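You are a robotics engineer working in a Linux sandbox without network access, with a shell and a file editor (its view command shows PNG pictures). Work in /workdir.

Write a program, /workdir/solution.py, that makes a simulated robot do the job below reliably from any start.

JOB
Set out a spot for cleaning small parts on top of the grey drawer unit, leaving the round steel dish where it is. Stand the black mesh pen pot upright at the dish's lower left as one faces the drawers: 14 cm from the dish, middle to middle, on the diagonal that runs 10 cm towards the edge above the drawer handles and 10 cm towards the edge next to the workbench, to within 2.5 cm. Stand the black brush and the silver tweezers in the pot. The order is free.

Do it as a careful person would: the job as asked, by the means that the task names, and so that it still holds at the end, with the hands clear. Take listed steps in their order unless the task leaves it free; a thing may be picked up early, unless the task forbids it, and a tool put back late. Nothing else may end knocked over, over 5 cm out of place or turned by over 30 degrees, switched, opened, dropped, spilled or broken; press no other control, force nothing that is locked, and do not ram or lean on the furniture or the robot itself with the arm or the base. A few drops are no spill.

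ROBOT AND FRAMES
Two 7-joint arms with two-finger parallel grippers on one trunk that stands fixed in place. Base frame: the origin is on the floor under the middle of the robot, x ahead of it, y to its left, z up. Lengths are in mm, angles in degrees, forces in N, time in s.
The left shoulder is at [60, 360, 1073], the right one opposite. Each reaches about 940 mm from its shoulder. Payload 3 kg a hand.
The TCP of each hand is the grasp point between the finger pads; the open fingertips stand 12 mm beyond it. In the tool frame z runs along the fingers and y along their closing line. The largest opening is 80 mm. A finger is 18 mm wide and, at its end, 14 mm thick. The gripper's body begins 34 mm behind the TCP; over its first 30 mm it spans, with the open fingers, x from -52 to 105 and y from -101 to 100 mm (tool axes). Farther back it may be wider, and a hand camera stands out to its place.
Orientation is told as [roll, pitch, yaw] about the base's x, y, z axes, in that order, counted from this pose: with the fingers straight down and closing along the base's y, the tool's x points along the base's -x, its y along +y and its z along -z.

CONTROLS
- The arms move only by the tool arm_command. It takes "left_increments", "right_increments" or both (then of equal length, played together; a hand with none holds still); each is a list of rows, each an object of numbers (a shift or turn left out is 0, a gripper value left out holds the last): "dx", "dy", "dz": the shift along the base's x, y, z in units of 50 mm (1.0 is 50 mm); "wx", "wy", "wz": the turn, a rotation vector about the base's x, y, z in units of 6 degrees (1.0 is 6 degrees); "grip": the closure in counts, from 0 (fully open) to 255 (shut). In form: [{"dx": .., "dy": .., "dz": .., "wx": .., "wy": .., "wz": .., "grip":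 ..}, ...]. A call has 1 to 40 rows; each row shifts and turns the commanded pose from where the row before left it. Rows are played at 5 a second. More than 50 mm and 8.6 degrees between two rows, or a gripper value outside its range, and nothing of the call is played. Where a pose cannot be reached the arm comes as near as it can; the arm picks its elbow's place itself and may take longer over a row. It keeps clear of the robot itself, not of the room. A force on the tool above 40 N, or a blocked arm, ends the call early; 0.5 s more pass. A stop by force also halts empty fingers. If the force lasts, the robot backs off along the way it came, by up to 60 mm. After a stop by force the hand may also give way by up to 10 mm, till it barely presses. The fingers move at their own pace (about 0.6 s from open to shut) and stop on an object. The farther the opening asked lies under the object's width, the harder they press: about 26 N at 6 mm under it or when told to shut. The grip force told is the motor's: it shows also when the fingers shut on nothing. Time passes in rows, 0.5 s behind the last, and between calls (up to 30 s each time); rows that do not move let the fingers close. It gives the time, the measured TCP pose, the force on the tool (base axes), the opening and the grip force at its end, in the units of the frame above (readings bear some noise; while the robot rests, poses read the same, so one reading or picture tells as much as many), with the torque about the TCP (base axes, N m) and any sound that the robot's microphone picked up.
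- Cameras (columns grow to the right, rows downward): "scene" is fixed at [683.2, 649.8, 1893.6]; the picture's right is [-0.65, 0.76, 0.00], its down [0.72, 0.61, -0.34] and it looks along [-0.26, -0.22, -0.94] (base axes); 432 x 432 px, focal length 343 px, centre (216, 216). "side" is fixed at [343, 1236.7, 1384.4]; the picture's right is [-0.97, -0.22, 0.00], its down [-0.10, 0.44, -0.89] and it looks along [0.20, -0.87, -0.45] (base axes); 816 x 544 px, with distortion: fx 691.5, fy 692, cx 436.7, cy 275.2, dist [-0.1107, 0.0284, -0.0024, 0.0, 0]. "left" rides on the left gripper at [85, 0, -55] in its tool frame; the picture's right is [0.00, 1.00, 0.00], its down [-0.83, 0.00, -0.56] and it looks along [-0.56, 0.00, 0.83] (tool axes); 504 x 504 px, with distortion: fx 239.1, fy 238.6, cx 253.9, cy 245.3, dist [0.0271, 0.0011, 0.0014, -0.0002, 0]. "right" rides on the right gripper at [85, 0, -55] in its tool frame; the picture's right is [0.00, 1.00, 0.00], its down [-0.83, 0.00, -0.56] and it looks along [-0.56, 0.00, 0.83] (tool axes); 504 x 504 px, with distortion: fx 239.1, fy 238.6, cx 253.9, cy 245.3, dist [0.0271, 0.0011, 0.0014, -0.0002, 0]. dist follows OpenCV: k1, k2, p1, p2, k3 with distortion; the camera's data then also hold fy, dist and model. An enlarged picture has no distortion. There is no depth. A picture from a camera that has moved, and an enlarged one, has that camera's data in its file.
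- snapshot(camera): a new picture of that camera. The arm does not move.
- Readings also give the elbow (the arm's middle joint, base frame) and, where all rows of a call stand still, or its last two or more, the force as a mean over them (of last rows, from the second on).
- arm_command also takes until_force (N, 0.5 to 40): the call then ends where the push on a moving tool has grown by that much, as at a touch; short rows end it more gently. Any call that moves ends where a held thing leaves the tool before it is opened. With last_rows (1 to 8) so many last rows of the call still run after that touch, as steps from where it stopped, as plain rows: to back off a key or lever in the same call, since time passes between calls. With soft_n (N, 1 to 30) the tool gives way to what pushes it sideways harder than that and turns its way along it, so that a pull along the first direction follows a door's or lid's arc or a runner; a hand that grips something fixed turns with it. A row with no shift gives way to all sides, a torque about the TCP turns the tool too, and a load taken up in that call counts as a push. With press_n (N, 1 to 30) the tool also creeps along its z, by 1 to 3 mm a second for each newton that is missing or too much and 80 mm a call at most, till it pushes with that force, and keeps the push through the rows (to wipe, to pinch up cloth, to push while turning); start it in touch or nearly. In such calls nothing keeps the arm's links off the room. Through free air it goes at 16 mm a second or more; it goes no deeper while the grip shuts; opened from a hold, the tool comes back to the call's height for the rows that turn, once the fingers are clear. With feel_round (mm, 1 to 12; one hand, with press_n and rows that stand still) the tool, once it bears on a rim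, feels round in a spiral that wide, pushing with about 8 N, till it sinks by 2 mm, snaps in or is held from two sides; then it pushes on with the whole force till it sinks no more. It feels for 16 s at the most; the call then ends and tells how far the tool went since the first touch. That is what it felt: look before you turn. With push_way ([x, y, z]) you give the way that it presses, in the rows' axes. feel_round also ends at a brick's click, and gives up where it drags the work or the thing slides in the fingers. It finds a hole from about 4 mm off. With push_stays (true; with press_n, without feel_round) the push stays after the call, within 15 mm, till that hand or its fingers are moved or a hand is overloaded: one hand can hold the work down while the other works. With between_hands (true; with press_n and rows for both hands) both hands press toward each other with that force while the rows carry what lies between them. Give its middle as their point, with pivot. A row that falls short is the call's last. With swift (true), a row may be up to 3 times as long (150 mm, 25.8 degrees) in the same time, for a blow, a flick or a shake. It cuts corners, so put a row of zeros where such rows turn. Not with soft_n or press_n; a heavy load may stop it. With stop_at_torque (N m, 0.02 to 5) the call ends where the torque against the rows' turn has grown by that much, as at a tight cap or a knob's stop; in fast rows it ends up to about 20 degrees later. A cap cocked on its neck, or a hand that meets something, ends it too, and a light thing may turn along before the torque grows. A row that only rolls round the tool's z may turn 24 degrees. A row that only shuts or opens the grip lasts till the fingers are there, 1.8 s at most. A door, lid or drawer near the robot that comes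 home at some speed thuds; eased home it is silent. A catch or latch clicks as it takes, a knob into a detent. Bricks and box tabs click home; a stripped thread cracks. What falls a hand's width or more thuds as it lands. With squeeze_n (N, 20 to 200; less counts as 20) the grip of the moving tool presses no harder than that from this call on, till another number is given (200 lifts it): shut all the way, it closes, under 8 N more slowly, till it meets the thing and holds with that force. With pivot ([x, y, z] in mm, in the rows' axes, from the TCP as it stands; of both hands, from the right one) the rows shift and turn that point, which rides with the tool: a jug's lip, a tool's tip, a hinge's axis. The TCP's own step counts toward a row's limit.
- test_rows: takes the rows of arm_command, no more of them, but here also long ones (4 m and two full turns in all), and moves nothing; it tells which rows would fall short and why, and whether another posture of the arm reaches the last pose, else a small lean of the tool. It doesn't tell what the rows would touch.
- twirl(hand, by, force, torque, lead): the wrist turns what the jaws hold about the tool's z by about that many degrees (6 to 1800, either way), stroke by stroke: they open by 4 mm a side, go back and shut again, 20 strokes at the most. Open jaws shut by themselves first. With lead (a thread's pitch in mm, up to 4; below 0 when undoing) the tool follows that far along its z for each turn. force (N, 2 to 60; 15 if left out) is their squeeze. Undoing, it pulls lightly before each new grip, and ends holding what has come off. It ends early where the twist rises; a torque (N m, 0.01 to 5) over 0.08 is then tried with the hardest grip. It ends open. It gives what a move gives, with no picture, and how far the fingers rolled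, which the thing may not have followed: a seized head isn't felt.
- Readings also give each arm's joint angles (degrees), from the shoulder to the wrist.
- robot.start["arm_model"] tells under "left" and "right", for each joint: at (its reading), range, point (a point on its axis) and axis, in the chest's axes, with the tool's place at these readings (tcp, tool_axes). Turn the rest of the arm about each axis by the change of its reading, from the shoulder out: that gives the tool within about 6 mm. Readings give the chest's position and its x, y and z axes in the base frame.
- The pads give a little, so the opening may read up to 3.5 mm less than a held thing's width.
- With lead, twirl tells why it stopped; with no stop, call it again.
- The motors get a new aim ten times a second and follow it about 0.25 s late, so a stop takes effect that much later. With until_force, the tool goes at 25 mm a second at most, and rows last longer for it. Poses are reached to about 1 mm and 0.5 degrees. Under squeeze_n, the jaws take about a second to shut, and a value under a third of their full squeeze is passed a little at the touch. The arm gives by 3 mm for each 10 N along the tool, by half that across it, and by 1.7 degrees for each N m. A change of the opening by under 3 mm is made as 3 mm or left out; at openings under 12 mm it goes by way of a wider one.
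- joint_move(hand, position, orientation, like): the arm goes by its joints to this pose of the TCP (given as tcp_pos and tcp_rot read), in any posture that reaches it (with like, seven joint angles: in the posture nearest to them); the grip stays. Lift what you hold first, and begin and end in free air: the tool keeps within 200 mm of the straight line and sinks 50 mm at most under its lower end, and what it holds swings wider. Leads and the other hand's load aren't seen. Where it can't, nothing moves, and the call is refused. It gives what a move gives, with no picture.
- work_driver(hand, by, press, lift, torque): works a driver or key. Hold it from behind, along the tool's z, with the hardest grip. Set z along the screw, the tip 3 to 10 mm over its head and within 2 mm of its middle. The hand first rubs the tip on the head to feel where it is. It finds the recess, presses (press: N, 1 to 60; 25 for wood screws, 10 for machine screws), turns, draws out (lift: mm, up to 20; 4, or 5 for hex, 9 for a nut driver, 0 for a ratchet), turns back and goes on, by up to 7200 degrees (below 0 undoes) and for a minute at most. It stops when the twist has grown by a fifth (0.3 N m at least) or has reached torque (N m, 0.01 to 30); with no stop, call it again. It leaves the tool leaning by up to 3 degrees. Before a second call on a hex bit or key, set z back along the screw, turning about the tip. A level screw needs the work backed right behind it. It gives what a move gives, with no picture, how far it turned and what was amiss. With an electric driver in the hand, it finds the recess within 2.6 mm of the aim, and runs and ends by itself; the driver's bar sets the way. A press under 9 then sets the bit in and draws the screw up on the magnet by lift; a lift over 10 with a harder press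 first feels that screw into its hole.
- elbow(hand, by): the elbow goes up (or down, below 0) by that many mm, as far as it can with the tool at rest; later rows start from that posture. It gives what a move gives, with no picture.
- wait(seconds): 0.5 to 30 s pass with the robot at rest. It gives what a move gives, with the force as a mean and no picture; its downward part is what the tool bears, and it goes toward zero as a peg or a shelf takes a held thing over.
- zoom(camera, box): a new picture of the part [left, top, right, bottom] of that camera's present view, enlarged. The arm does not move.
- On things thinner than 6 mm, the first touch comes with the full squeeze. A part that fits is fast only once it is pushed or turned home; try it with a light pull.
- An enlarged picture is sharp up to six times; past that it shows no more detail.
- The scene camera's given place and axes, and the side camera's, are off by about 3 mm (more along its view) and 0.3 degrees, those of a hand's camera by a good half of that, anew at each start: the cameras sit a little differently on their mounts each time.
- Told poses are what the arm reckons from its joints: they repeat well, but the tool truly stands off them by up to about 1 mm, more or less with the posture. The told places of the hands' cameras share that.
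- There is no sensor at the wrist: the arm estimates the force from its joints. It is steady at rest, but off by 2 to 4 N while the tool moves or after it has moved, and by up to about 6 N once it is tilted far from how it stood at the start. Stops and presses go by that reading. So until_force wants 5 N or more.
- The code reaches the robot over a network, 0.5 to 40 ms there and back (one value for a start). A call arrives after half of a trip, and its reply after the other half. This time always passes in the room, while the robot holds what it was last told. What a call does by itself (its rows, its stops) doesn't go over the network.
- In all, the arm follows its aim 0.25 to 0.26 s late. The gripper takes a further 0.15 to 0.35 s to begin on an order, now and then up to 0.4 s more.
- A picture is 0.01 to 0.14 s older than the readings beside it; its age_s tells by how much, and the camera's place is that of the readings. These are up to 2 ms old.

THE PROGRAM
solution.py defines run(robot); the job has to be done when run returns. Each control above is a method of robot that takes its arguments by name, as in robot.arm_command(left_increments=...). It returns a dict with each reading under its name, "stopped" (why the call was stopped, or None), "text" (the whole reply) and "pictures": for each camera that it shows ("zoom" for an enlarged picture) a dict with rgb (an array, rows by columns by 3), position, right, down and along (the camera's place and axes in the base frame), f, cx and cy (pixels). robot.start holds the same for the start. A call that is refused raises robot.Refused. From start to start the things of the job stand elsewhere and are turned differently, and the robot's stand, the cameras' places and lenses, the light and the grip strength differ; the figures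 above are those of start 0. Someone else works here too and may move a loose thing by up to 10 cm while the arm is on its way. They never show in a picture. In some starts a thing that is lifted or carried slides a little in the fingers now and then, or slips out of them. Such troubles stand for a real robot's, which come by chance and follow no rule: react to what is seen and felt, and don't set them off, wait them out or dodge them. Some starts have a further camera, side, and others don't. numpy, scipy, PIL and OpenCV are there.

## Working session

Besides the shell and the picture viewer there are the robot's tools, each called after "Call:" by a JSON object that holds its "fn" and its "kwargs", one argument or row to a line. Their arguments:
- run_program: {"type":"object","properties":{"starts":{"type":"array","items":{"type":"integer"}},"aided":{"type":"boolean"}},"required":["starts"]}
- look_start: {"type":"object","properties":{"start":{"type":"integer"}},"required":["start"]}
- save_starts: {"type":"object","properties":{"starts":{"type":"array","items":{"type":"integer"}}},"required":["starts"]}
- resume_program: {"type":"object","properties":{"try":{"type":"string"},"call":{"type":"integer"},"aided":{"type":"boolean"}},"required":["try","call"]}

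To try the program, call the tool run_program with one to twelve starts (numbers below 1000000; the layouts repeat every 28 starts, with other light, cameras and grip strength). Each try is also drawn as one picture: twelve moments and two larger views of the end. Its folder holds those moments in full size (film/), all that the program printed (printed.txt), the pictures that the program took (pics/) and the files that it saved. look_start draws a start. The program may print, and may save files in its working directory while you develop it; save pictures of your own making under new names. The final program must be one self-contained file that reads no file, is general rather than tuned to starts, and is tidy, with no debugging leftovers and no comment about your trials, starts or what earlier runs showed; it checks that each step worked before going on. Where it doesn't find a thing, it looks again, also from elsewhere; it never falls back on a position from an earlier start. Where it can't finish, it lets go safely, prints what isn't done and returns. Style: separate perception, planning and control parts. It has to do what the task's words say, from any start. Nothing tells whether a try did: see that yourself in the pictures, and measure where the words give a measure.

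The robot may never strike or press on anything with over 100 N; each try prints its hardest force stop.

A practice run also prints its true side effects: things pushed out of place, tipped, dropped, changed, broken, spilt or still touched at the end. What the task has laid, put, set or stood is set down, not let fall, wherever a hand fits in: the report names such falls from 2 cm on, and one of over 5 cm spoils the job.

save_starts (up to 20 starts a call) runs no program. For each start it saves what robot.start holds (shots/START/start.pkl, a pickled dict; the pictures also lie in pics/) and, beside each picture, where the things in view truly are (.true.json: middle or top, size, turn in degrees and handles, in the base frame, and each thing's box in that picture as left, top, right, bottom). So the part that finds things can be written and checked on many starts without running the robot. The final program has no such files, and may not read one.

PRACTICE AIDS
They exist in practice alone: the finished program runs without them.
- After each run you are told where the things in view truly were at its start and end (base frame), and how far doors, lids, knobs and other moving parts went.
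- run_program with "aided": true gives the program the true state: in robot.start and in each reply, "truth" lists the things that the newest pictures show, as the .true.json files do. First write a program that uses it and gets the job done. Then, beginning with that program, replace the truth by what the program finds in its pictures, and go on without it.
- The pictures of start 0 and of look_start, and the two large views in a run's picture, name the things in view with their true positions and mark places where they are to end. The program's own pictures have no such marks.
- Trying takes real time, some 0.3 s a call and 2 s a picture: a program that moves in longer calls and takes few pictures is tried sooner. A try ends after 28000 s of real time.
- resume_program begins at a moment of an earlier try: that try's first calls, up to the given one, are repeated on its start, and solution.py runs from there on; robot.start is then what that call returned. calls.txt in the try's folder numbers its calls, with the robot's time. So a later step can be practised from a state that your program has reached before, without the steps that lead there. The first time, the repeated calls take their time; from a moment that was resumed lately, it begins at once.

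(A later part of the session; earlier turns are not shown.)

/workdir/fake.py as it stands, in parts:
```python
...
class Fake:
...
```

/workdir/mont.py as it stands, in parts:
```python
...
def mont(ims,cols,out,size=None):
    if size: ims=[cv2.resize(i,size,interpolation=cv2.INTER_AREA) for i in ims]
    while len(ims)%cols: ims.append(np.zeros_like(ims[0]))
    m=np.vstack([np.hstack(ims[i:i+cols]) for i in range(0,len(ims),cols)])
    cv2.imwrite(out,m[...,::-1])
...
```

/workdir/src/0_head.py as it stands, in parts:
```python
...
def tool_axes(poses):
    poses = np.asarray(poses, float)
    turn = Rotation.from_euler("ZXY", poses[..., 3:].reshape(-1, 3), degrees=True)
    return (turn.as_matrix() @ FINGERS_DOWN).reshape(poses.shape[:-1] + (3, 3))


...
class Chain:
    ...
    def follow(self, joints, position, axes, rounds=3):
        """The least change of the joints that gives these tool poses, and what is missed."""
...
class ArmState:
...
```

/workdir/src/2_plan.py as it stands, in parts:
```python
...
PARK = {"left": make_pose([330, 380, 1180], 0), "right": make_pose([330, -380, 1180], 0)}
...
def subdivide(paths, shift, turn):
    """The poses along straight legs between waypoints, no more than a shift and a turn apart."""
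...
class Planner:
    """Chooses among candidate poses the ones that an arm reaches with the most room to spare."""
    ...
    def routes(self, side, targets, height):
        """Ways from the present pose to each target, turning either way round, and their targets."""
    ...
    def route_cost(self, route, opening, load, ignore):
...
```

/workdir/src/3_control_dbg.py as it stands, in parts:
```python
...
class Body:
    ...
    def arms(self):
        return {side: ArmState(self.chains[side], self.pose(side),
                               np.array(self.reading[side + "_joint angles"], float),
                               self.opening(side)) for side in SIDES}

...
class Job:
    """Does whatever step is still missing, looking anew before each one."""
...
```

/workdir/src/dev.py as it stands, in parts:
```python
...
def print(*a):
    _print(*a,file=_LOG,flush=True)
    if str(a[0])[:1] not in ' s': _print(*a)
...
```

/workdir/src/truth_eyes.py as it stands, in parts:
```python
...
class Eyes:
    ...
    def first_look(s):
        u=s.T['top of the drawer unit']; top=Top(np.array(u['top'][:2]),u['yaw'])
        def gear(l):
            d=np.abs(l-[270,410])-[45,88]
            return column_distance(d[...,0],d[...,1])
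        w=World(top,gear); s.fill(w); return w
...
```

Call:
{"fn": "run_program", "kwargs": {
  "starts": [0,1,2,4,5,6,7,9,10,11,12,13],
  "aided": true
}}

```text
start 0: the program ran to its end; ended at 107 s after 105 calls; force stops 0; side effects: none; picture: runs/004_start0/film.png
truly, at the start (base frame, mm): pen pot middle [346.0, 257.0, 849.0], turned 73.0 degrees; top of the drawer unit top [540.0, 440.0, 800.0], turned 180.0 degrees; antistatic brush middle [625.0, 664.0, 809.0], turned -28.0 degrees; tweezers middle [375.0, 520.0, 803.0], turned 117.0 degrees; steel parts dish middle [525.0, 277.0, 815.0], turned 180.0 degrees
truly, at the end (base frame, mm): pen pot middle [427.0, 376.0, 849.0], turned 73.0 degrees; top of the drawer unit top [540.0, 440.0, 800.0], turned 180.0 degrees; antistatic brush middle [435.0, 375.0, 862.0], turned -103.0 degrees; tweezers middle [422.0, 363.0, 859.0], turned 80.0 degrees; steel parts dish middle [525.0, 277.0, 815.0], turned 180.0 degrees
truly, parts that move: top drawer slides from 0 (shut) to 475 (open) mm: 0 at the start, 0 to 0 on the way, 0 at the end; second drawer slides from 0 (shut) to 475 (open) mm: 0 at the start, 0 to 0 on the way, 0 at the end; extractor key slides from 0 (shut) to 2 (open) mm: -0 at the start, -0 to -0 on the way, -0 at the end; third drawer slides from 0 (shut) to 475 (open) mm: 0 at the start, 0 to 0 on the way, 0 at the end

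start 1: the program ran to its end; ended at 143 s after 122 calls; force stops 0; side effects: none; picture: runs/004_start1/film.png
truly, at the start (base frame, mm): pen pot middle [540.0, 28.0, 849.0], turned 24.0 degrees; top of the drawer unit top [728.0, -106.0, 800.0], turned 135.0 degrees; antistatic brush middle [878.0, 19.0, 809.0], turned 154.0 degrees; tweezers middle [501.0, -192.0, 803.0], turned -45.0 degrees; extractor fan middle [830.0, 372.0, 896.0], turned to -0.0 degrees (shut 0.0, open 360.0); steel parts dish middle [684.0, -86.0, 815.0], turned 135.0 degrees; fume extractor middle [827.0, 375.0, 890.0], turned -135.0 degrees; extractor key middle [764.0, 356.0, 828.0], slid to -0.0 (shut 0.0, open 2.0)
truly, at the end (base frame, mm): pen pot middle [684.0, 55.0, 849.0], turned 15.0 degrees; top of the drawer unit top [728.0, -106.0, 800.0], turned 135.0 degrees; antistatic brush middle [694.0, 44.0, 866.0], turned -116.0 degrees; tweezers middle [685.0, 69.0, 860.0], turned -86.0 degrees
truly, parts that move: extractor fan turns from 0 (shut) to 360 (open) degrees: -0 at the start, -0 to -0 on the way, -0 at the end; extractor key slides from 0 (shut) to 2 (open) mm: -0 at the start, -0 to -0 on the way, -0 at the end; top drawer slides from 0 (shut) to 475 (open) mm: 0 at the start, 0 to 0 on the way, 0 at the end; second drawer slides from 0 (shut) to 475 (open) mm: 0 at the start, 0 to 0 on the way, 0 at the end; third drawer slides from 0 (shut) to 475 (open) mm: 0 at the start, 0 to 0 on the way, 0 at the end; temperature dial turns from 0 (shut) to 250 (open) degrees: 0 at the start, 0 to 0 on the way, 0 at the end
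Setback: the right hand did not arrive (stopped in row 3 (right hand): the held thing left the tool; the commanded pose is now the measured one)

start 2: the program ran to its end; ended at 83 s after 82 calls; force stops 0; side effects: none; picture: runs/004_start2/film.png
truly, at the start (base frame, mm): pen pot middle [422.0, -165.0, 849.0], turned 130.0 degrees; top of the drawer unit top [658.0, -106.0, 800.0], turned 135.0 degrees; antistatic brush middle [777.0, -211.0, 809.0], turned 91.0 degrees; tweezers middle [486.0, -260.0, 803.0], turned -76.0 degrees; steel parts dish middle [643.0, -136.0, 815.0], turned 135.0 degrees
truly, at the end (base frame, mm): pen pot middle [641.0, 6.0, 849.0], turned 134.0 degrees; top of the drawer unit top [658.0, -106.0, 800.0], turned 135.0 degrees; antistatic brush middle [650.0, 8.0, 863.0], turned 109.0 degrees; tweezers middle [636.0, 16.0, 858.0], turned -78.0 degrees; steel parts dish middle [643.0, -136.0, 815.0], turned 135.0 degrees; top drawer middle [612.0, -60.0, 693.0], slid to 0.0 (shut 0.0, open 475.0); second drawer middle [612.0, -60.0, 569.0], slid to 0.0 (shut 0.0, open 475.0); extractor key middle [693.0, 356.0, 828.0], slid to -0.0 (shut 0.0, open 2.0); extractor fan middle [759.0, 372.0, 896.0], turned to -0.0 degrees (shut 0.0, open 360.0); fume extractor cord middle [1015.0, 147.0, 817.0]; fume extractor middle [757.0, 375.0, 890.0], turned -135.0 degrees; sponge middle [495.0, 566.0, 816.0]
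truly, parts that move: top drawer slides from 0 (shut) to 475 (open) mm: 0 at the start, 0 to 0 on the way, 0 at the end; second drawer slides from 0 (shut) to 475 (open) mm: 0 at the start, 0 to 0 on the way, 0 at the end; extractor key slides from 0 (shut) to 2 (open) mm: -0 at the start, -0 to -0 on the way, -0 at the end; extractor fan turns from 0 (shut) to 360 (open) degrees: -0 at the start, -0 to -0 on the way, -0 at the end
Setback: no clear way to draw the arm back
Setback: no clear way to draw the arm back
Setback: no clear way to draw the arm back
Setback: no clear way to draw the arm back
Setback: no clear way to draw the arm back
Setback: no clear way to draw the arm back
Setback: no clear way to draw the arm back
Setback: no clear way to draw the arm back
Setback: no clear way to draw the arm back

start 4: the program ran to its end; ended at 146 s after 128 calls; force stops 0; side effects: none; picture: runs/004_start4/film.png
truly, at the start (base frame, mm): pen pot middle [429.0, -224.0, 849.0], turned -13.0 degrees; top of the drawer unit top [658.0, -177.0, 800.0], turned 135.0 degrees; antistatic brush middle [748.0, 4.0, 809.0], turned -139.0 degrees; tweezers middle [645.0, 41.0, 803.0], turned 170.0 degrees; steel parts dish middle [670.0, -262.0, 815.0], turned 135.0 degrees
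truly, at the end (base frame, mm): pen pot middle [671.0, -121.0, 849.0], turned -14.0 degrees; top of the drawer unit top [658.0, -177.0, 800.0], turned 135.0 degrees; antistatic brush middle [664.0, -126.0, 863.0], turned -61.0 degrees; tweezers middle [667.0, -107.0, 859.0], turned -77.0 degrees; sponge middle [495.0, 495.0, 816.0]; alcohol pad tin middle [576.0, 435.0, 809.0], turned -135.0 degrees
truly, parts that move: top drawer slides from 0 (shut) to 475 (open) mm: 0 at the start, 0 to 0 on the way, 0 at the end; second drawer slides from 0 (shut) to 475 (open) mm: 0 at the start, 0 to 0 on the way, 0 at the end; extractor key slides from 0 (shut) to 2 (open) mm: -0 at the start, -0 to -0 on the way, -0 at the end; third drawer slides from 0 (shut) to 475 (open) mm: 0 at the start, 0 to 0 on the way, 0 at the end; temperature dial turns from 0 (shut) to 250 (open) degrees: 0 at the start, 0 to 0 on the way, 0 at the end

start 5: the program ran to its end; ended at 108 s after 96 calls; force stops 0; side effects: none; picture: runs/004_start5/film.png
truly, at the start (base frame, mm): pen pot middle [462.0, -34.0, 849.0], turned -40.0 degrees; top of the drawer unit top [658.0, -106.0, 800.0], turned 135.0 degrees; antistatic brush middle [713.0, 135.0, 809.0], turned 156.0 degrees; tweezers middle [557.0, 84.0, 803.0], turned 63.0 degrees; extractor fan middle [759.0, 372.0, 896.0], turned to -0.0 degrees (shut 0.0, open 360.0); steel parts dish middle [653.0, -181.0, 815.0], turned 135.0 degrees; fume extractor middle [757.0, 375.0, 890.0], turned -135.0 degrees; extractor key middle [693.0, 356.0, 828.0], slid to -0.0 (shut 0.0, open 2.0); alcohol pad tin middle [576.0, 506.0, 809.0], turned -135.0 degrees; brass wool tip cleaner middle [766.0, 514.0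, 814.0], turned 135.0 degrees; sponge middle [495.0, 566.0, 816.0]
truly, at the end (base frame, mm): pen pot middle [654.0, -41.0, 849.0], turned -39.0 degrees; top of the drawer unit top [658.0, -106.0, 800.0], turned 135.0 degrees; antistatic brush middle [662.0, -35.0, 863.0], turned 123.0 degrees; tweezers middle [653.0, -43.0, 855.0], turned 80.0 degrees; sponge middle [495.0, 566.0, 816.0]
truly, parts that move: extractor fan turns from 0 (shut) to 360 (open) degrees: -0 at the start, -0 to -0 on the way, -0 at the end; extractor key slides from 0 (shut) to 2 (open) mm: -0 at the start, -0 to -0 on the way, -0 at the end; top drawer slides from 0 (shut) to 475 (open) mm: 0 at the start, 0 to 0 on the way, 0 at the end; second drawer slides from 0 (shut) to 475 (open) mm: 0 at the start, 0 to 0 on the way, 0 at the end; third drawer slides from 0 (shut) to 475 (open) mm: 0 at the start, 0 to 0 on the way, 0 at the end; temperature dial turns from 0 (shut) to 250 (open) degrees: 0 at the start, 0 to 0 on the way, 0 at the end
Setback: blocked

start 6: the program ran to its end; ended at 136 s after 117 calls; force stops 0; side effects: none; picture: runs/004_start6/film.png
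truly, at the start (base frame, mm): pen pot middle [492.0, -112.0, 849.0], turned 75.0 degrees; top of the drawer unit top [693.0, -141.0, 800.0], turned 135.0 degrees; antistatic brush middle [836.0, -316.0, 809.0], turned -98.0 degrees; tweezers middle [592.0, 143.0, 803.0], turned -10.0 degrees; steel parts dish middle [692.0, -187.0, 815.0], turned 135.0 degrees; extractor fan middle [795.0, 337.0, 896.0], turned to -0.0 degrees (shut 0.0, open 360.0); fume extractor middle [792.0, 339.0, 890.0], turned -135.0 degrees; extractor key middle [728.0, 321.0, 828.0], slid to -0.0 (shut 0.0, open 2.0)
truly, at the end (base frame, mm): pen pot middle [693.0, -46.0, 849.0], turned 75.0 degrees; top of the drawer unit top [693.0, -141.0, 800.0], turned 135.0 degrees; antistatic brush middle [692.0, -53.0, 863.0], turned -23.0 degrees; tweezers middle [693.0, -45.0, 855.0], turned -60.0 degrees; sponge middle [530.0, 530.0, 816.0]
truly, parts that move: extractor fan turns from 0 (shut) to 360 (open) degrees: -0 at the start, -0 to -0 on the way, -0 at the end; extractor key slides from 0 (shut) to 2 (open) mm: -0 at the start, -0 to -0 on the way, -0 at the end; top drawer slides from 0 (shut) to 475 (open) mm: 0 at the start, 0 to 0 on the way, 0 at the end; second drawer slides from 0 (shut) to 475 (open) mm: 0 at the start, 0 to 0 on the way, 0 at the end; third drawer slides from 0 (shut) to 475 (open) mm: 0 at the start, 0 to 0 on the way, 0 at the end
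Setback: blocked

start 7: the program ran to its end; ended at 143 s after 125 calls; force stops 2, the hardest at 40 N; side effects: none; picture: runs/004_start7/film.png
truly, at the start (base frame, mm): pen pot middle [409.0, -105.0, 849.0], turned -124.0 degrees; top of the drawer unit top [622.0, -141.0, 800.0], turned 135.0 degrees; antistatic brush middle [653.0, 68.0, 809.0], turned -130.0 degrees; tweezers middle [457.0, 51.0, 803.0], turned 63.0 degrees; extractor fan middle [724.0, 337.0, 896.0], turned to -0.0 degrees (shut 0.0, open 360.0); fume extractor middle [721.0, 339.0, 890.0], turned -135.0 degrees; extractor key middle [658.0, 321.0, 828.0], slid to -0.0 (shut 0.0, open 2.0); steel parts dish middle [551.0, -200.0, 815.0], turned 135.0 degrees; brass wool tip cleaner middle [730.0, 479.0, 814.0], turned 135.0 degrees; alcohol pad tin middle [541.0, 470.0, 809.0], turned -135.0 degrees; temperature dial middle [883.0, 417.0, 830.0], turned to 0.0 degrees (shut 0.0, open 250.0); solder reel middle [785.0, 516.0, 813.0], turned -155.0 degrees; soldering station middle [953.0, 391.0, 845.0], turned -135.0 degrees; station power key middle [911.0, 433.0, 824.0], slid to -0.0 (shut 0.0, open 2.0)
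truly, at the end (base frame, mm): pen pot middle [553.0, -59.0, 849.0], turned -125.0 degrees; top of the drawer unit top [622.0, -141.0, 800.0], turned 135.0 degrees; antistatic brush middle [563.0, -59.0, 863.0], turned 84.0 degrees; tweezers middle [549.0, -66.0, 857.0], turned 54.0 degrees; sponge middle [460.0, 530.0, 816.0]; alcohol pad tin middle [541.0, 470.0, 809.0], turned -135.0 degrees
truly, parts that move: extractor fan turns from 0 (shut) to 360 (open) degrees: -0 at the start, -0 to -0 on the way, -0 at the end; extractor key slides from 0 (shut) to 2 (open) mm: -0 at the start, -0 to -0 on the way, -0 at the end; temperature dial turns from 0 (shut) to 250 (open) degrees: 0 at the start, 0 to 0 on the way, 0 at the end; station power key slides from 0 (shut) to 2 (open) mm: -0 at the start, -0 to -0 on the way, -0 at the end; top drawer slides from 0 (shut) to 475 (open) mm: 0 at the start, 0 to 0 on the way, 0 at the end; second drawer slides from 0 (shut) to 475 (open) mm: 0 at the start, 0 to 0 on the way, 0 at the end; third drawer slides from 0 (shut) to 475 (open) mm: 0 at the start, 0 to 0 on the way, 0 at the end
Setback: the left hand did not arrive (stopped in row 12 (left hand): the held thing left the tool; the commanded pose is now the measured one)

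start 9: the program ran to its end; ended at 97 s after 95 calls; force stops 0; side effects: none; picture: runs/004_start9/film.png
truly, at the start (base frame, mm): pen pot middle [421.0, -175.0, 849.0], turned 117.0 degrees; top of the drawer unit top [658.0, -106.0, 800.0], turned 135.0 degrees; antistatic brush middle [834.0, -244.0, 809.0], turned -84.0 degrees; tweezers middle [323.0, -79.0, 803.0], turned -120.0 degrees; steel parts dish middle [617.0, -115.0, 815.0], turned 135.0 degrees
truly, at the end (base frame, mm): pen pot middle [618.0, 26.0, 849.0], turned 105.0 degrees; top of the drawer unit top [658.0, -106.0, 800.0], turned 135.0 degrees; antistatic brush middle [839.0, -243.0, 809.0], turned -89.0 degrees; tweezers middle [635.0, 45.0, 863.0], turned -132.0 degrees; steel parts dish middle [617.0, -115.0, 815.0], turned 135.0 degrees; top drawer middle [612.0, -60.0, 693.0], slid to 0.0 (shut 0.0, open 475.0); second drawer middle [612.0, -60.0, 569.0], slid to 0.0 (shut 0.0, open 475.0); sponge middle [495.0, 566.0, 816.0]
truly, parts that move: top drawer slides from 0 (shut) to 475 (open) mm: 0 at the start, 0 to 0 on the way, 0 at the end; second drawer slides from 0 (shut) to 475 (open) mm: 0 at the start, 0 to 0 on the way, 0 at the end; extractor key slides from 0 (shut) to 2 (open) mm: -0 at the start, -0 to -0 on the way, -0 at the end; third drawer slides from 0 (shut) to 475 (open) mm: 0 at the start, 0 to 0 on the way, 0 at the end
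Setback: no clear way to draw the arm back
Setback: no clear way to draw the arm back
Setback: no clear way to draw the arm back
Setback: no clear way to draw the arm back
Setback: no clear way to draw the arm back
Setback: no clear way to draw the arm back
Setback: no clear way to draw the arm back
Setback: no clear way to draw the arm back

start 10: the program ran to its end; ended at 105 s after 96 calls; force stops 0; side effects: none; picture: runs/004_start10/film.png
truly, at the start (base frame, mm): pen pot middle [436.0, -88.0, 849.0], turned 78.0 degrees; top of the drawer unit top [658.0, -106.0, 800.0], turned 135.0 degrees; antistatic brush middle [724.0, 75.0, 809.0], turned -175.0 degrees; tweezers middle [439.0, 47.0, 803.0], turned 121.0 degrees; steel parts dish middle [601.0, -187.0, 815.0], turned 135.0 degrees; extractor fan middle [759.0, 372.0, 896.0], turned to -0.0 degrees (shut 0.0, open 360.0); extractor key middle [693.0, 356.0, 828.0], slid to -0.0 (shut 0.0, open 2.0); fume extractor middle [757.0, 375.0, 890.0], turned -135.0 degrees; alcohol pad tin middle [576.0, 506.0, 809.0], turned -135.0 degrees
truly, at the end (base frame, mm): pen pot middle [603.0, -46.0, 849.0], turned 76.0 degrees; top of the drawer unit top [658.0, -106.0, 800.0], turned 135.0 degrees; antistatic brush middle [612.0, -44.0, 863.0], turned 103.0 degrees; tweezers middle [601.0, -56.0, 858.0], turned 73.0 degrees; sponge middle [495.0, 566.0, 816.0]
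truly, parts that move: extractor fan turns from 0 (shut) to 360 (open) degrees: -0 at the start, -0 to -0 on the way, -0 at the end; extractor key slides from 0 (shut) to 2 (open) mm: -0 at the start, -0 to -0 on the way, -0 at the end; top drawer slides from 0 (shut) to 475 (open) mm: 0 at the start, 0 to 0 on the way, 0 at the end; second drawer slides from 0 (shut) to 475 (open) mm: 0 at the start, 0 to 0 on the way, 0 at the end; third drawer slides from 0 (shut) to 475 (open) mm: 0 at the start, 0 to 0 on the way, 0 at the end; temperature dial turns from 0 (shut) to 250 (open) degrees: 0 at the start, 0 to 0 on the way, 0 at the end
Setback: blocked

start 11: the program ran to its end; ended at 100 s after 86 calls; force stops 0; side effects: none; picture: runs/004_start11/film.png
truly, at the start (base frame, mm): pen pot middle [471.0, -75.0, 849.0], turned -91.0 degrees; top of the drawer unit top [693.0, -71.0, 800.0], turned 135.0 degrees; antistatic brush middle [631.0, 50.0, 809.0], turned -160.0 degrees; tweezers middle [369.0, 9.0, 803.0], turned 36.0 degrees; extractor fan middle [795.0, 408.0, 896.0], turned to -0.0 degrees (shut 0.0, open 360.0); extractor key middle [728.0, 392.0, 828.0], slid to -0.0 (shut 0.0, open 2.0); fume extractor middle [792.0, 410.0, 890.0], turned -135.0 degrees; steel parts dish middle [795.0, -100.0, 815.0], turned 135.0 degrees
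truly, at the end (base frame, mm): pen pot middle [794.0, 42.0, 849.0], turned -2.0 degrees; top of the drawer unit top [693.0, -71.0, 800.0], turned 135.0 degrees; antistatic brush middle [801.0, 45.0, 862.0], turned -69.0 degrees; tweezers middle [792.0, 39.0, 855.0], turned 119.0 degrees
truly, parts that move: extractor fan turns from 0 (shut) to 360 (open) degrees: -0 at the start, -0 to -0 on the way, -0 at the end; extractor key slides from 0 (shut) to 2 (open) mm: -0 at the start, -0 to -0 on the way, -0 at the end; top drawer slides from 0 (shut) to 475 (open) mm: 0 at the start, 0 to 0 on the way, 0 at the end; second drawer slides from 0 (shut) to 475 (open) mm: 0 at the start, 0 to 0 on the way, 0 at the end; third drawer slides from 0 (shut) to 475 (open) mm: 0 at the start, 0 to 0 on the way, 0 at the end

start 12: the program crashed; ended at 7 s after 9 calls; force stops 0; side effects: none; picture: runs/004_start12/film.png
truly, at the start (base frame, mm): pen pot middle [438.0, -163.0, 849.0], turned 168.0 degrees; top of the drawer unit top [658.0, -106.0, 800.0], turned 135.0 degrees; antistatic brush middle [872.0, -165.0, 809.0], turned -24.0 degrees; tweezers middle [321.0, -82.0, 803.0], turned -98.0 degrees; extractor fan middle [759.0, 372.0, 896.0], turned to -0.0 degrees (shut 0.0, open 360.0)
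truly, at the end (base frame, mm): pen pot middle [438.0, -163.0, 849.0], turned 168.0 degrees; top of the drawer unit top [658.0, -106.0, 800.0], turned 135.0 degrees; antistatic brush middle [872.0, -165.0, 809.0], turned -24.0 degrees; tweezers middle [321.0, -82.0, 803.0], turned -98.0 degrees; sponge middle [495.0, 566.0, 816.0]
truly, parts that move: extractor fan turns from 0 (shut) to 360 (open) degrees: -0 at the start, -0 to -0 on the way, -0 at the end
Traceback (most recent call last):
  File "solution.py", line 914, in run
    try: _run(robot)
         ~~~~^^^^^^^
  File "solution.py", line 849, in run
    Job(robot).run()
    ~~~~~~~~~~~~~~^^
  File "solution.py", line 714, in run
    step = self.next_step()
  File "solution.py", line 724, in next_step
    if distance(world.pot, world.goal) > 12:
                           ^^^^^^^^^^
  File "solution.py", line 106, in goal
    return self.dish + GOAL_OFFSET @ self.top.axes
           ~~~~~~~~~~^~~~~~~~~~~~~~~~~~~~~~~~~~~~~
TypeError: unsupported operand type(s) for +: 'NoneType' and 'float'

start 13: the program ran to its end; ended at 132 s after 117 calls; force stops 0; side effects: none; picture: runs/004_start13/film.png
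truly, at the start (base frame, mm): pen pot middle [466.0, -36.0, 849.0], turned 139.0 degrees; top of the drawer unit top [658.0, -106.0, 800.0], turned 135.0 degrees; antistatic brush middle [700.0, 169.0, 809.0], turned 129.0 degrees; tweezers middle [478.0, 110.0, 803.0], turned 66.0 degrees; steel parts dish middle [725.0, -104.0, 815.0], turned 135.0 degrees; extractor fan middle [759.0, 372.0, 896.0], turned to -0.0 degrees (shut 0.0, open 360.0); extractor key middle [693.0, 356.0, 828.0], slid to -0.0 (shut 0.0, open 2.0)
truly, at the end (base frame, mm): pen pot middle [727.0, 37.0, 849.0], turned 141.0 degrees; top of the drawer unit top [658.0, -106.0, 800.0], turned 135.0 degrees; antistatic brush middle [713.0, 24.0, 865.0], turned -43.0 degrees; tweezers middle [726.0, 35.0, 855.0], turned 116.0 degrees; sponge middle [495.0, 566.0, 816.0]
truly, parts that move: extractor fan turns from 0 (shut) to 360 (open) degrees: -0 at the start, -0 to -0 on the way, -0 at the end; extractor key slides from 0 (shut) to 2 (open) mm: -0 at the start, -0 to -0 on the way, -0 at the end; top drawer slides from 0 (shut) to 475 (open) mm: 0 at the start, 0 to 0 on the way, 0 at the end; second drawer slides from 0 (shut) to 475 (open) mm: 0 at the start, 0 to 0 on the way, 0 at the end; temperature dial turns from 0 (shut) to 250 (open) degrees: 0 at the start, 0 to 0 on the way, 0 at the end; third drawer slides from 0 (shut) to 475 (open) mm: 0 at the start, 0 to 0 on the way, 0 at the end
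Setback: blocked
```

```bash
cd /workdir; for s in 0 1 2 4 5 6 7 9 10 11 13; do echo "== $s: $(grep -o 'in tool \[[^]]*\]' runs/004_start$s/log.txt | sed 's/in tool //; s/  */ /g' | python3 -c "
import sys,numpy as np
p=None;o=[]
for l in sys.stdin:
    v=np.array(l.strip('[] \n').split(),float)
    if p is None or np.abs(v-p).max()>2.2:o.append(str(np.round(v).astype(int).tolist()).replace(' ',''));p=v
print(*o)")"; done; for s in 1 7; do echo == $s; grep -B5 -A3 "STOP.*left the tool" runs/004_start$s/log.txt | cut -c1-190; done; for s in 5 6 10 13; do echo == $s; grep -B2 "Setback: blocked" runs/004_start$s/log.txt | cut -c1-210;grep -A3 "Setback: blocked" runs/004_start$s/log.txt >/dev/null;  done; grep -h -B2 "STOP" runs/004_start7/log.txt | grep -B2 "40" | grep -v TOUCH| cut -c1-260 | tail -8
```

```text
== 0: [-7,0,11] [28,0,35] [36,0,116] [40,0,26] [63,-7,97]
== 1: [33,0,39] [27,1,35] [35,0,114] [46,0,18] [36,0,32] [36,0,37] [43,-4,109]
== 2: [27,0,36] [35,-1,116] [40,0,26] [64,6,96]
== 4: [0,1,10] [28,0,36] [35,-1,116] [-1,0,5] [34,0,32] [47,8,108]
== 5: [31,0,38] [46,0,111] [37,0,32] [50,7,110]
== 6: [35,0,39] [51,0,111] [0,0,3] [35,0,32] [36,0,35] [51,10,108]
== 7: [-33,1,10] [34,0,38] [40,-2,112] [-3,0,5] [35,1,32] [49,6,108]
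== 9: [30,-1,37] [95,0,111] [107,0,177] [45,-4,26] [37,2,53] [-48,3,11] [-48,-2,40]
== 10: [39,0,31] [48,-1,105] [35,0,32] [49,7,107]
== 11: [36,0,41] [47,-1,110] [36,0,32] [54,-7,107]
== 13: [34,0,40] [49,-2,111] [18,0,17] [35,0,32] [48,-4,104]
== 1
   touch at -0.8920124586272777
 t=36.0 r n=1  pose=[470.5, -161.9, 816.1, 135.4, -0.2, 34.9] q=[28, 16, 4, 142, -74, 36, -37] F=[2.0, 0.5, 2.6] open=35.8  
   then at 0.10798754137272226
 t=38.1 r n=1  pose=[470.6, -161.9, 816.1, 135.4, -0.2, 35.0] q=[28, 16, 4, 142, -74, 36, -37] F=[1.8, 0.5, 2.6] open=2.6  
   held tweezers [506.0, -197.0, 803.0] -45.0 0 in tool [33.3  0.2 39.3] open 2.6
 t=39.3 r n=3  pose=[469.5, -161.9, 846.2, 135.4, -0.2, 34.9] q=[27, 11, 5, 144, -69, 38, -42] F=[1.3, -0.5, 0.8] open=0.0 STOP stopped in row 3 (right hand): the held thing left the tool 
Setback: the right hand did not arrive (stopped in row 3 (right hand): the held thing left the tool; the commanded pose is now the measured one)
 t=40.2 r n=1  pose=[469.5, -161.9, 846.2, 135.4, -0.2, 34.9] q=[27, 11, 5, 144, -69, 38, -42] F=[1.3, -0.5, 0.8] open=25.0  
 plans 4 [('r', 0.3), ('r', 0.47), ('r', 0.78), ('r', 0.96)] -> [0] cpu 1.1
== 7
 t=39.1 l n=1  pose=[419.1, 9.9, 813.3, -118.5, 0.1, -0.3] q=[41, 20, 3, 137, -2, 23, -73] F=[-0.2, 1.4, -0.8] open=8.0  
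   held tweezers [404.0, -20.0, 804.0] 62.0 1 in tool [-33.4   1.    9.5] open 8.0
 t=40.2 l n=3  pose=[418.8, 9.8, 844.0, -118.5, 0.1, -0.3] q=[40, 16, 4, 137, -2, 27, -73] F=[-1.3, 0.1, -1.0] open=8.0  
   held tweezers [403.0, -21.0, 834.0] 62.0 1 in tool [-34.6   0.8  10.2] open 8.0
 plans 24 [('l', 0.38), ('l', 0.47), ('l', 0.61), ('l', 0.64)] -> [0] cpu 1.6
 t=43.2 l n=15  pose=[375.6, -84.4, 869.6, -166.1, -0.1, 0.0] q=[40, 18, 14, 128, -8, 34, -106] F=[-0.1, 1.3, -2.3] open=0.0 STOP stopped in row 12 (left hand): the held thing left the tool 
Setback: the left hand did not arrive (stopped in row 12 (left hand): the held thing left the tool; the commanded pose is now the measured one)
 t=44.3 l n=1  pose=[375.7, -84.5, 869.4, -166.1, -0.1, 0.0] q=[40, 18, 14, 128, -8, 34, -106] F=[-0.4, 1.1, -1.7] open=25.0  
 plans 4 [('l', 0.33), ('l', 0.47), ('l', 0.81), ('l', 0.96)] -> [0] cpu 1.6
== 5
 t=65.2 r n=3  pose=[669.6, 154.2, 836.4, 156.0, 0.2, 34.7] q=[38, 60, 13, 65, -55, 55, -80] F=[-2.6, 1.3, 0.3] open=36.2  
 t=69.8 r n=21 UF pose=[623.4, 169.6, 814.7, 156.0, -0.1, 35.1] q=[41, 58, 12, 72, -57, 54, -73] F=[-2.5, -0.6, 0.5] open=36.2 STOP stopped in row 20 (right hand): TOUCH 
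Setback: blocked
== 6
 t=69.7 r n=3  pose=[839.0, -266.3, 838.6, 81.9, -12.1, -15.1] q=[-17, 58, 30, 78, -19, 36, -72] F=[-1.2, -0.3, 1.0] open=35.5  
 t=73.4 r n=24 UF pose=[804.5, -254.8, 827.2, 75.6, -12.0, -15.2] q=[-16, 52, 27, 89, -19, 28, -63] F=[0.2, 1.0, 4.3] open=35.3 STOP stopped in row 16 (right hand): TOUCH 
Setback: blocked
== 10
 t=61.5 l n=3  pose=[724.1, 75.7, 832.8, 5.2, 0.0, -0.1] q=[-120, -63, 127, 80, 53, 63, 4] F=[1.1, -3.1, 0.2] open=35.8  
 t=66.2 l n=26 UF pose=[676.2, 93.4, 819.5, 4.7, 0.1, -0.1] q=[-113, -59, 126, 95, 55, 57, -2] F=[1.4, -1.7, 3.7] open=35.8 STOP stopped in row 20 (left hand): TOUCH 
Setback: blocked
== 13
 t=66.5 l n=3  pose=[684.7, 188.1, 837.3, -51.0, 0.2, 29.9] q=[4, 53, 23, 74, -32, 85, -17] F=[-1.2, -1.0, 0.8] open=35.8  
 t=71.4 l n=22 UF pose=[640.9, 213.3, 815.0, -49.9, 0.0, 29.8] q=[0, 46, 23, 90, -31, 77, -14] F=[-0.8, 2.3, 2.8] open=36.0 STOP stopped in row 22 (left hand): TOUCH 
Setback: blocked
--
   held tweezers [403.0, -21.0, 834.0] 62.0 1 in tool [-34.6   0.8  10.2] open 8.0
 plans 24 [('l', 0.38), ('l', 0.47), ('l', 0.61), ('l', 0.64)] -> [0] cpu 1.6
 t=43.2 l n=15  pose=[375.6, -84.4, 869.6, -166.1, -0.1, 0.0] q=[40, 18, 14, 128, -8, 34, -106] F=[-0.1, 1.3, -2.3] open=0.0 STOP stopped in row 12 (left hand): the held thing left the tool 
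--
 t=114.8 r n=28  pose=[544.1, 125.0, 890.7, -178.9, 0.0, 35.0] q=[37, 31, 11, 108, -67, 32, -80] F=[0.4, -0.9, 0.4] open=36.0  
 t=115.9 r n=3  pose=[542.4, 122.9, 835.7, -178.9, 0.0, 34.9] q=[39, 37, 8, 106, -73, 29, -74] F=[0.1, -2.3, 0.9] open=36.0  
 t=118.1 r n=8 UF pose=[543.0, 124.9, 815.0, -178.9, 0.0, 34.9] q=[40, 40, 7, 104, -74, 29, -72] F=[0.4, -1.3, -0.6] open=35.8 STOP stopped in row 8 (right hand): the force on the tool passed its limit at 40 N (the readings are from after the stop) 
```

```bash
cd /workdir; grep -h "touch at" runs/004_*/log.txt | awk '{printf "%.1f ",$3}'; echo; for s in 2 9; do echo == $s; grep -m1 -B9 "Setback: no clear" runs/004_start$s/log.txt | cut -c1-170; done; echo; grep -h "survey" runs/004_start7/log.txt | cut -c1-200 | head -3;  grep "relay" runs/004_start7/log.txt; grep -h "short" runs/004_*/log.txt | awk '{printf "%.1f ",$2}'; grep -c . runs/004_start7/log.txt;  grep "40 N" runs/004_start7/log.txt | cut -c1-130
```

```text
-0.6 -0.8 -0.8 -0.9 -0.7 -0.6 -0.6 -0.9 -0.7 -0.7 -0.9 -0.7 -0.9 -0.9 0.1 0.0 -0.5 -0.8 -0.1 -0.4 -0.9 -1.3 -0.8 -0.9 -0.7 -0.7 -0.6 -0.7 -1.0 -1.1 0.7 0.9 
== 2
   held brush [650.0, 29.0, 1007.0] 106.0 80 in tool [41.1  0.1 26.8] open 11.8
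 t=76.0 r n=4  pose=[651.6, 24.2, 1019.0, 104.8, -0.1, -55.3] q=[-25, 47, 60, 97, 21, 48, -96] F=[0.0, 0.3, 1.6] open=11.8  
 t=80.5 r n=20 UF pose=[656.5, 7.9, 921.0, 104.8, -0.1, -55.2] q=[-23, 55, 56, 98, 19, 43, -102] F=[0.0, 0.4, 1.2] open=11.8  
   short 0.7024973645672269
   held brush [656.0, 7.0, 872.0] 105.0 80 in tool [40.7  0.8 27.4] open 11.8
 t=81.4 r n=1  pose=[656.4, 8.0, 921.0, 104.8, -0.1, -55.2] q=[-23, 55, 56, 98, 19, 43, -102] F=[0.0, 0.5, 1.4] open=22.8  
 t=82.5 r n=3  pose=[665.9, -31.2, 970.4, 104.7, -0.1, -55.2] q=[-29, 50, 58, 99, 20, 49, -101] F=[-1.0, 0.2, 1.5] open=22.8  
   held brush [650.0, 8.0, 863.0] 109.0 58 in tool [64.2  5.6 95.7] open 22.8
 plans 0 [] -> None cpu 1.8
Setback: no clear way to draw the arm back
== 9
 t=84.4 r n=3  pose=[829.3, -195.4, 848.4, -86.1, 11.8, -0.2] q=[12, 53, 1, 74, -4, 42, 101] F=[-0.4, -0.4, -0.8] open=0.0  
   held brush [839.0, -243.0, 809.0] -89.0 0 in tool [-48.   -1.8  40. ] open 0.0
 plans 15 [('r', 1.65), ('r', 1.79), ('r', 1.83), ('r', 1.87)] -> [0] cpu 2.8
 t=91.7 r n=32  pose=[433.8, -162.9, 859.7, 90.2, 11.9, -0.2] q=[-35, 14, 59, 145, -10, 40, -57] F=[0.3, -0.3, 0.7] open=0.0  
 t=92.8 r n=3  pose=[434.3, -161.3, 831.5, 90.1, 12.0, -0.2] q=[-30, 19, 52, 144, -18, 36, -52] F=[-1.2, 0.5, 1.3] open=0.0  
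 t=94.3 r n=5 UF pose=[434.1, -160.7, 818.9, 89.7, 12.0, -0.2] q=[-27, 22, 50, 144, -20, 35, -50] F=[0.4, 0.2, 0.3] open=0.0  
 t=95.4 r n=1  pose=[434.1, -160.8, 818.9, 89.8, 12.0, -0.3] q=[-27, 22, 50, 144, -20, 35, -50] F=[0.2, 0.2, 0.4] open=26.0  
 t=96.5 r n=3  pose=[434.3, -161.6, 878.5, 89.8, 11.8, -0.3] q=[-40, 10, 65, 145, -5, 42, -60] F=[0.2, 0.1, -1.0] open=26.0  
 plans 0 [] -> None cpu 2.8
Setback: no clear way to draw the arm back

survey {'pen pot': ([409.0, -105.0, 849.0], -124.0, 0), 'antistatic brush': ([653.0, 68.0, 809.0], -130.0, 0), 'tweezers': ([457.0, 51.0, 803.0], 63.0, 0), 'steel parts dish': ([551.0, -200.0, 815.0],
survey {'pen pot': ([553.0, -59.0, 849.0], -125.0, 0), 'antistatic brush': ([653.0, 68.0, 809.0], -130.0, 0), 'tweezers': ([457.0, 51.0, 803.0], 63.0, 0), 'steel parts dish': ([551.0, -200.0, 815.0], 
survey {'pen pot': ([553.0, -59.0, 849.0], -125.0, 0), 'antistatic brush': ([653.0, 68.0, 809.0], -130.0, 0), 'tweezers': ([342.0, -85.0, 803.0], 20.0, 0), 'steel parts dish': ([551.0, -200.0, 815.0],
   relay (np.float64(60.0), 0.0, 0.0, False)
   relay (np.float64(63.0), 15.0, 0.0, False)
2.0 1.0 1.3 1.3 0.9 1.1 4.3 1.1 2.9 1.5 1.1 0.7 1.4 1.7 1.2 0.8 3.3 0.2 2.2 1.0 101.9 127
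 t=37.1 l n=23 UF pose=[419.0, 10.1, 812.3, -118.5, 0.0, -0.3] q=[41, 20, 3, 137, -2, 23, -73] F=[0.1, 1.4, -0.6] open=36.2 STOP s
 t=118.1 r n=8 UF pose=[543.0, 124.9, 815.0, -178.9, 0.0, 34.9] q=[40, 40, 7, 104, -74, 29, -72] F=[0.4, -1.3, -0.6] open=35.8 STO
```

```bash
cd /workdir; cat > recs.py <<'E'
import pickle,cv2,numpy as np,sys
def load(run):
    d=pickle.load(open(f'runs/{run}/recs.pkl','rb'))
    for r in d['recs']: r['pic']['rgb']=cv2.imdecode(r['pic']['rgb'],cv2.IMREAD_COLOR)
    return d
if __name__=='__main__':
    from mont import mont,lab
    d=load(sys.argv[1]); idx=[i for i,r in enumerate(d['recs']) if r['cam']!='scene' or (r['zoom'] and i>6)]
    mont([lab(cv2.resize(d['recs'][i]['pic']['rgb'],(320,320),interpolation=cv2.INTER_AREA),i) for i in idx][:24],6,'view/a.png')
E
python3 recs.py 004_start11
```

```text
(no output)
```

View /workdir/view/a.png

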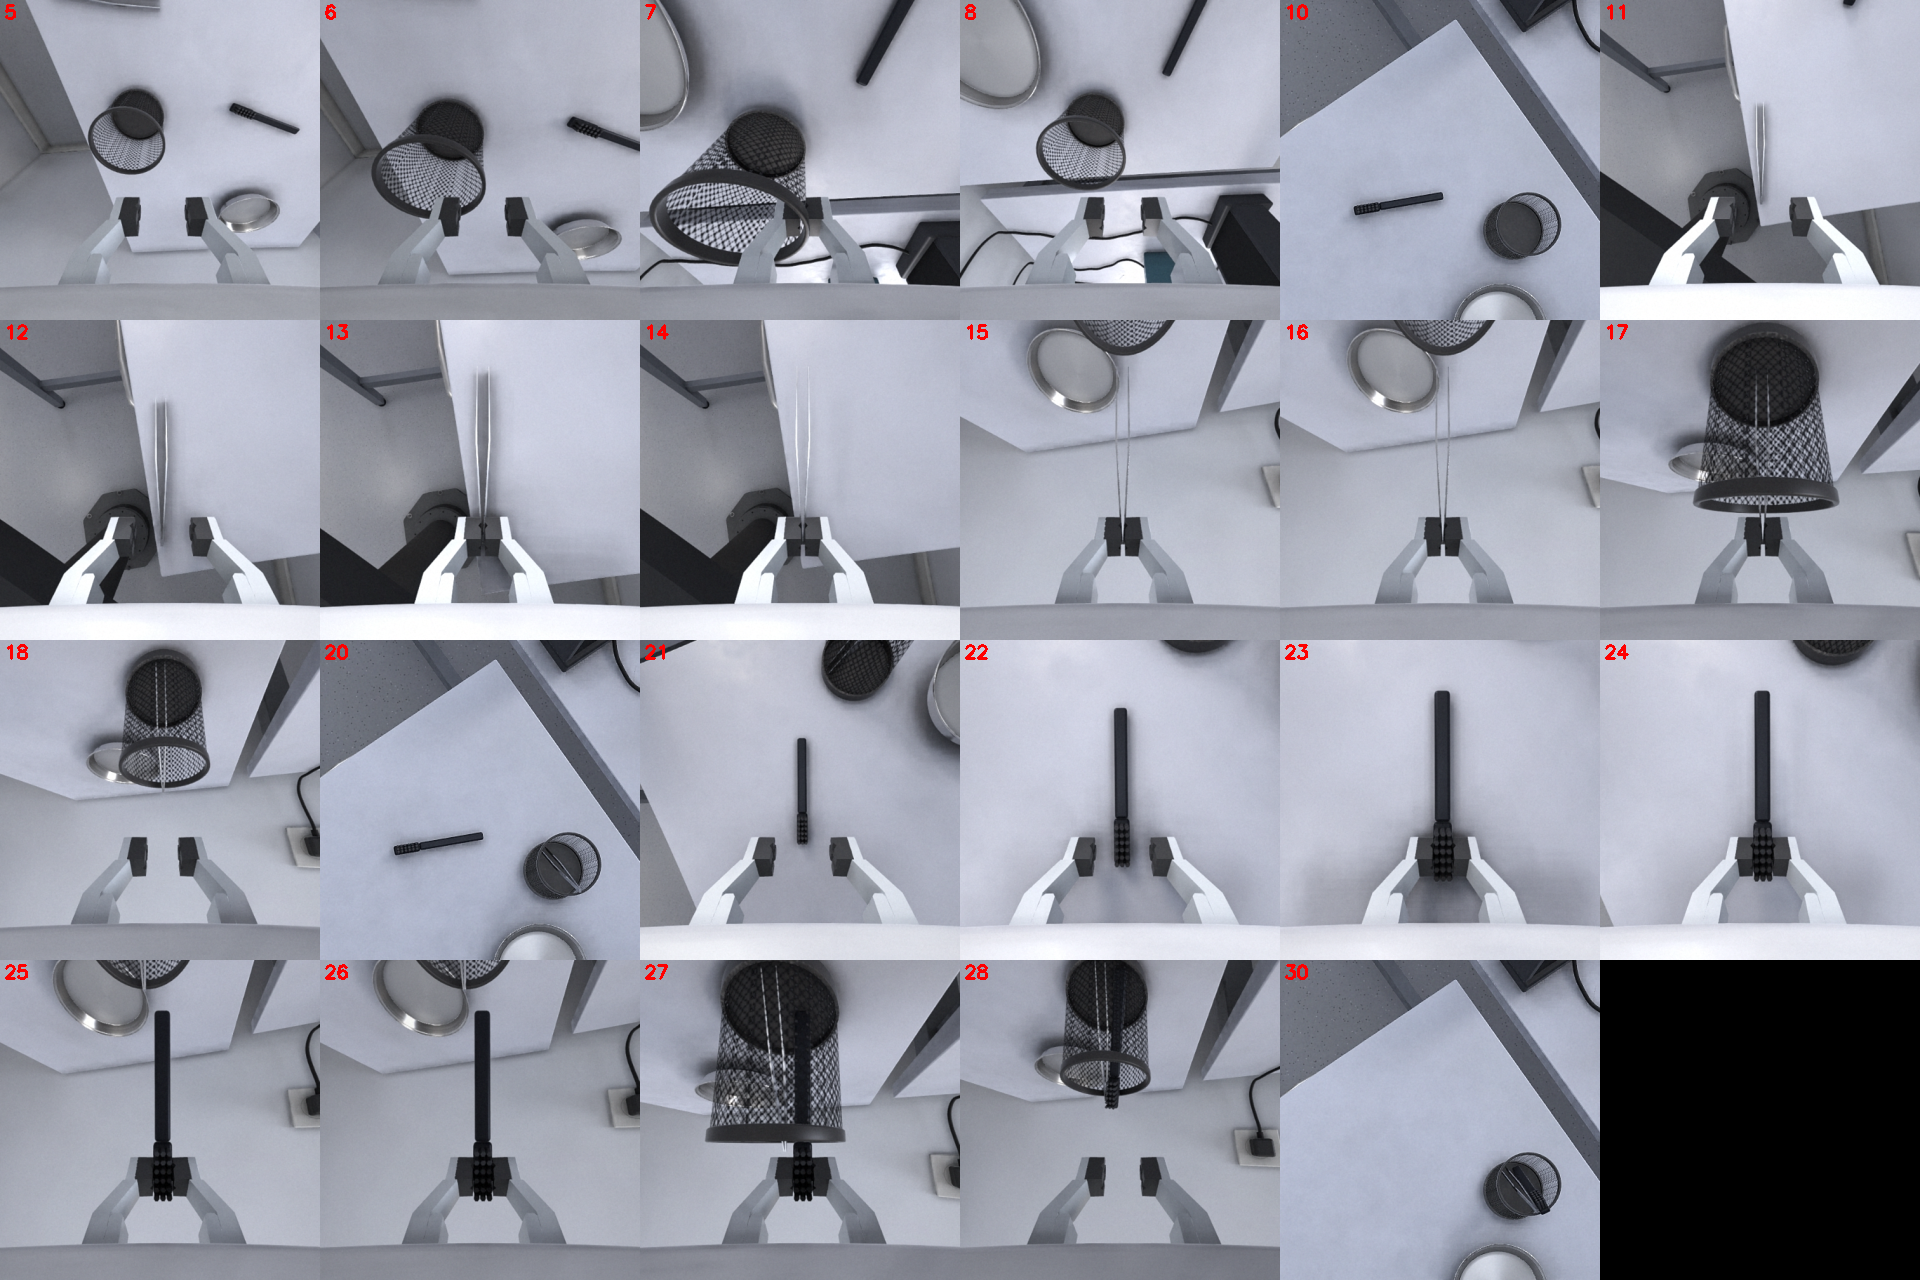

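```bash
cd /workdir; grep -A9 "relay" runs/004_start9/log.txt | cut -c1-170; cat > t3.py <<'E'
import re,glob,numpy as np,solution as S,fake
def trace(arm,path,shift,turn,rounds=3):
    P=S.subdivide(np.vstack([arm.pose,path]),shift,turn);q=arm.joints[None];ms=[];qs=[]
    for p in P:
        q,m,_=arm.chain.follow(q,p[None,:3],S.tool_axes(p)[None],rounds);ms.append(m[0]);qs.append(q[0])
    return np.array(qs),np.array(ms)
for n,pose,q in((2,[665.9,-31.2,970.4,104.7,-0.1,-55.2],[-29,50,58,99,20,49,-101]),(9,[434.3,-161.6,878.5,89.8,11.8,-0.3],[-40,10,65,145,-5,42,-60])):
    j=S.Job(fake.Fake(n));w=j.world=j.eyes.first_look();arms=j.body.arms();w.pot=w.goal;w.lying={}
    arms['right']=a=S.ArmState(arms['right'].chain,np.array(pose),np.array(q,float),25)
    arms['left']=S.ArmState(arms['left'].chain,S.PARK['left'],np.array([0,-54,-3,147,-2,87,-1.]),25)
    P=S.Planner(w,arms);i,r=P.routes('right',[S.PARK['right']],S.TRAVEL_Z)
    for x in r[:2]:
        qs,ms=trace(a,x[1:],70,18);print(n,ms.max().round(1),qs[-1].round(),qs.min(0).round(),qs.max(0).round(),P.route_cost(x,25,S.NO_LOAD,()))
E
python3 t3.py
```

```text
   relay (np.float64(112.0), 15.0, -12.0, True)
 t=53.8 r n=19  pose=[826.5, -194.6, 894.0, 96.2, -12.5, 14.9] q=[10, 50, 7, 72, -28, 51, -64] F=[0.0, 0.9, -0.3] open=36.1  
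 t=54.9 r n=3  pose=[826.1, -196.1, 839.3, 96.2, -12.0, 14.9] q=[11, 55, 6, 71, -29, 48, -62] F=[-1.0, 0.5, 0.4] open=36.1  
 t=57.5 r n=9 UF pose=[824.2, -195.2, 819.6, 95.7, -11.3, 15.1] q=[11, 57, 5, 70, -29, 48, -62] F=[-0.1, 0.5, -0.1] open=36.1 STOP stopped in row 9 (right hand): TOUCH 
   touch at 0.7215249326570756
 t=58.2 r n=1  pose=[824.2, -195.1, 820.5, 95.8, -11.5, 15.1] q=[11, 57, 5, 70, -29, 48, -62] F=[-0.5, 0.9, -0.7] open=36.1  
   then at 1.6215249326570529
 t=59.4 r n=1  pose=[824.1, -195.0, 820.5, 95.8, -11.6, 15.6] q=[11, 57, 5, 70, -30, 48, -61] F=[-0.6, 0.0, 0.1] open=0.0  
   held brush [836.0, -244.0, 809.0] -86.0 0 in tool [44.7 -4.4 25.6] open 0.0
 t=60.5 r n=3  pose=[824.5, -195.3, 849.8, 95.8, -11.6, 15.6] q=[11, 54, 6, 71, -29, 50, -62] F=[0.1, 1.4, -1.8] open=0.0  
--
   relay (np.float64(112.0), 0.0, 12.0, False)
 t=77.8 r n=19  pose=[830.6, -195.4, 892.5, -86.1, 12.0, -0.2] q=[11, 49, 2, 74, -4, 45, 101] F=[0.1, 1.5, -0.8] open=36.1  
 t=78.9 r n=3  pose=[829.8, -195.6, 837.3, -86.2, 12.2, 0.4] q=[11, 54, 2, 74, -4, 40, 101] F=[-0.3, 1.9, -0.1] open=36.1  
 t=81.5 r n=9 UF pose=[830.1, -196.0, 817.9, -86.1, 11.8, -0.2] q=[12, 56, 1, 73, -4, 40, 101] F=[-0.6, -0.3, 0.3] open=36.1 STOP stopped in row 9 (right hand): TOUCH 
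   touch at 0.9000391294302972
 t=82.2 r n=1  pose=[830.2, -195.9, 819.1, -86.1, 11.9, -0.2] q=[12, 56, 1, 73, -4, 40, 101] F=[-1.6, 0.1, 0.0] open=36.1  
   then at 2.1000391294303427
 t=83.3 r n=1  pose=[830.2, -195.9, 819.1, -86.1, 11.9, -0.2] q=[12, 56, 1, 73, -4, 40, 101] F=[-1.6, 0.0, 0.1] open=0.0  
   held brush [839.0, -243.0, 809.0] -89.0 0 in tool [-47.6   3.3  11.2] open 0.0
 t=84.4 r n=3  pose=[829.3, -195.4, 848.4, -86.1, 11.8, -0.2] q=[12, 53, 1, 74, -4, 42, 101] F=[-0.4, -0.4, -0.8] open=0.0  
2 311.3 [-153.   58.  160.  146.  -17.   90.   16.] [-153.   -1.   60.   98.  -20.   20.  -99.] [-30.  58. 160. 164.  50.  90.  16.] 0.0
2 2.0 [-170.   54.  171.  147.   -7.   87.    5.] [-170.   13.   60.   98.   -7.   32. -111.] [-30.  54. 184. 147.  37.  87.  22.] 0.0
9 23.5 [-53. -65.  29. 145.  26.  96. -37.] [-53. -65.  29. 138.  23.  56. -84.] [-36. -14.  71. 148.  35.  96. -37.] 0.0
9 23.5 [-44. -61.  25. 146.  21.  93. -30.] [-56. -61.  25. 120.  17.  56. -84.] [-39. -14.  71. 146.  38.  93.  -7.] 0.0
```

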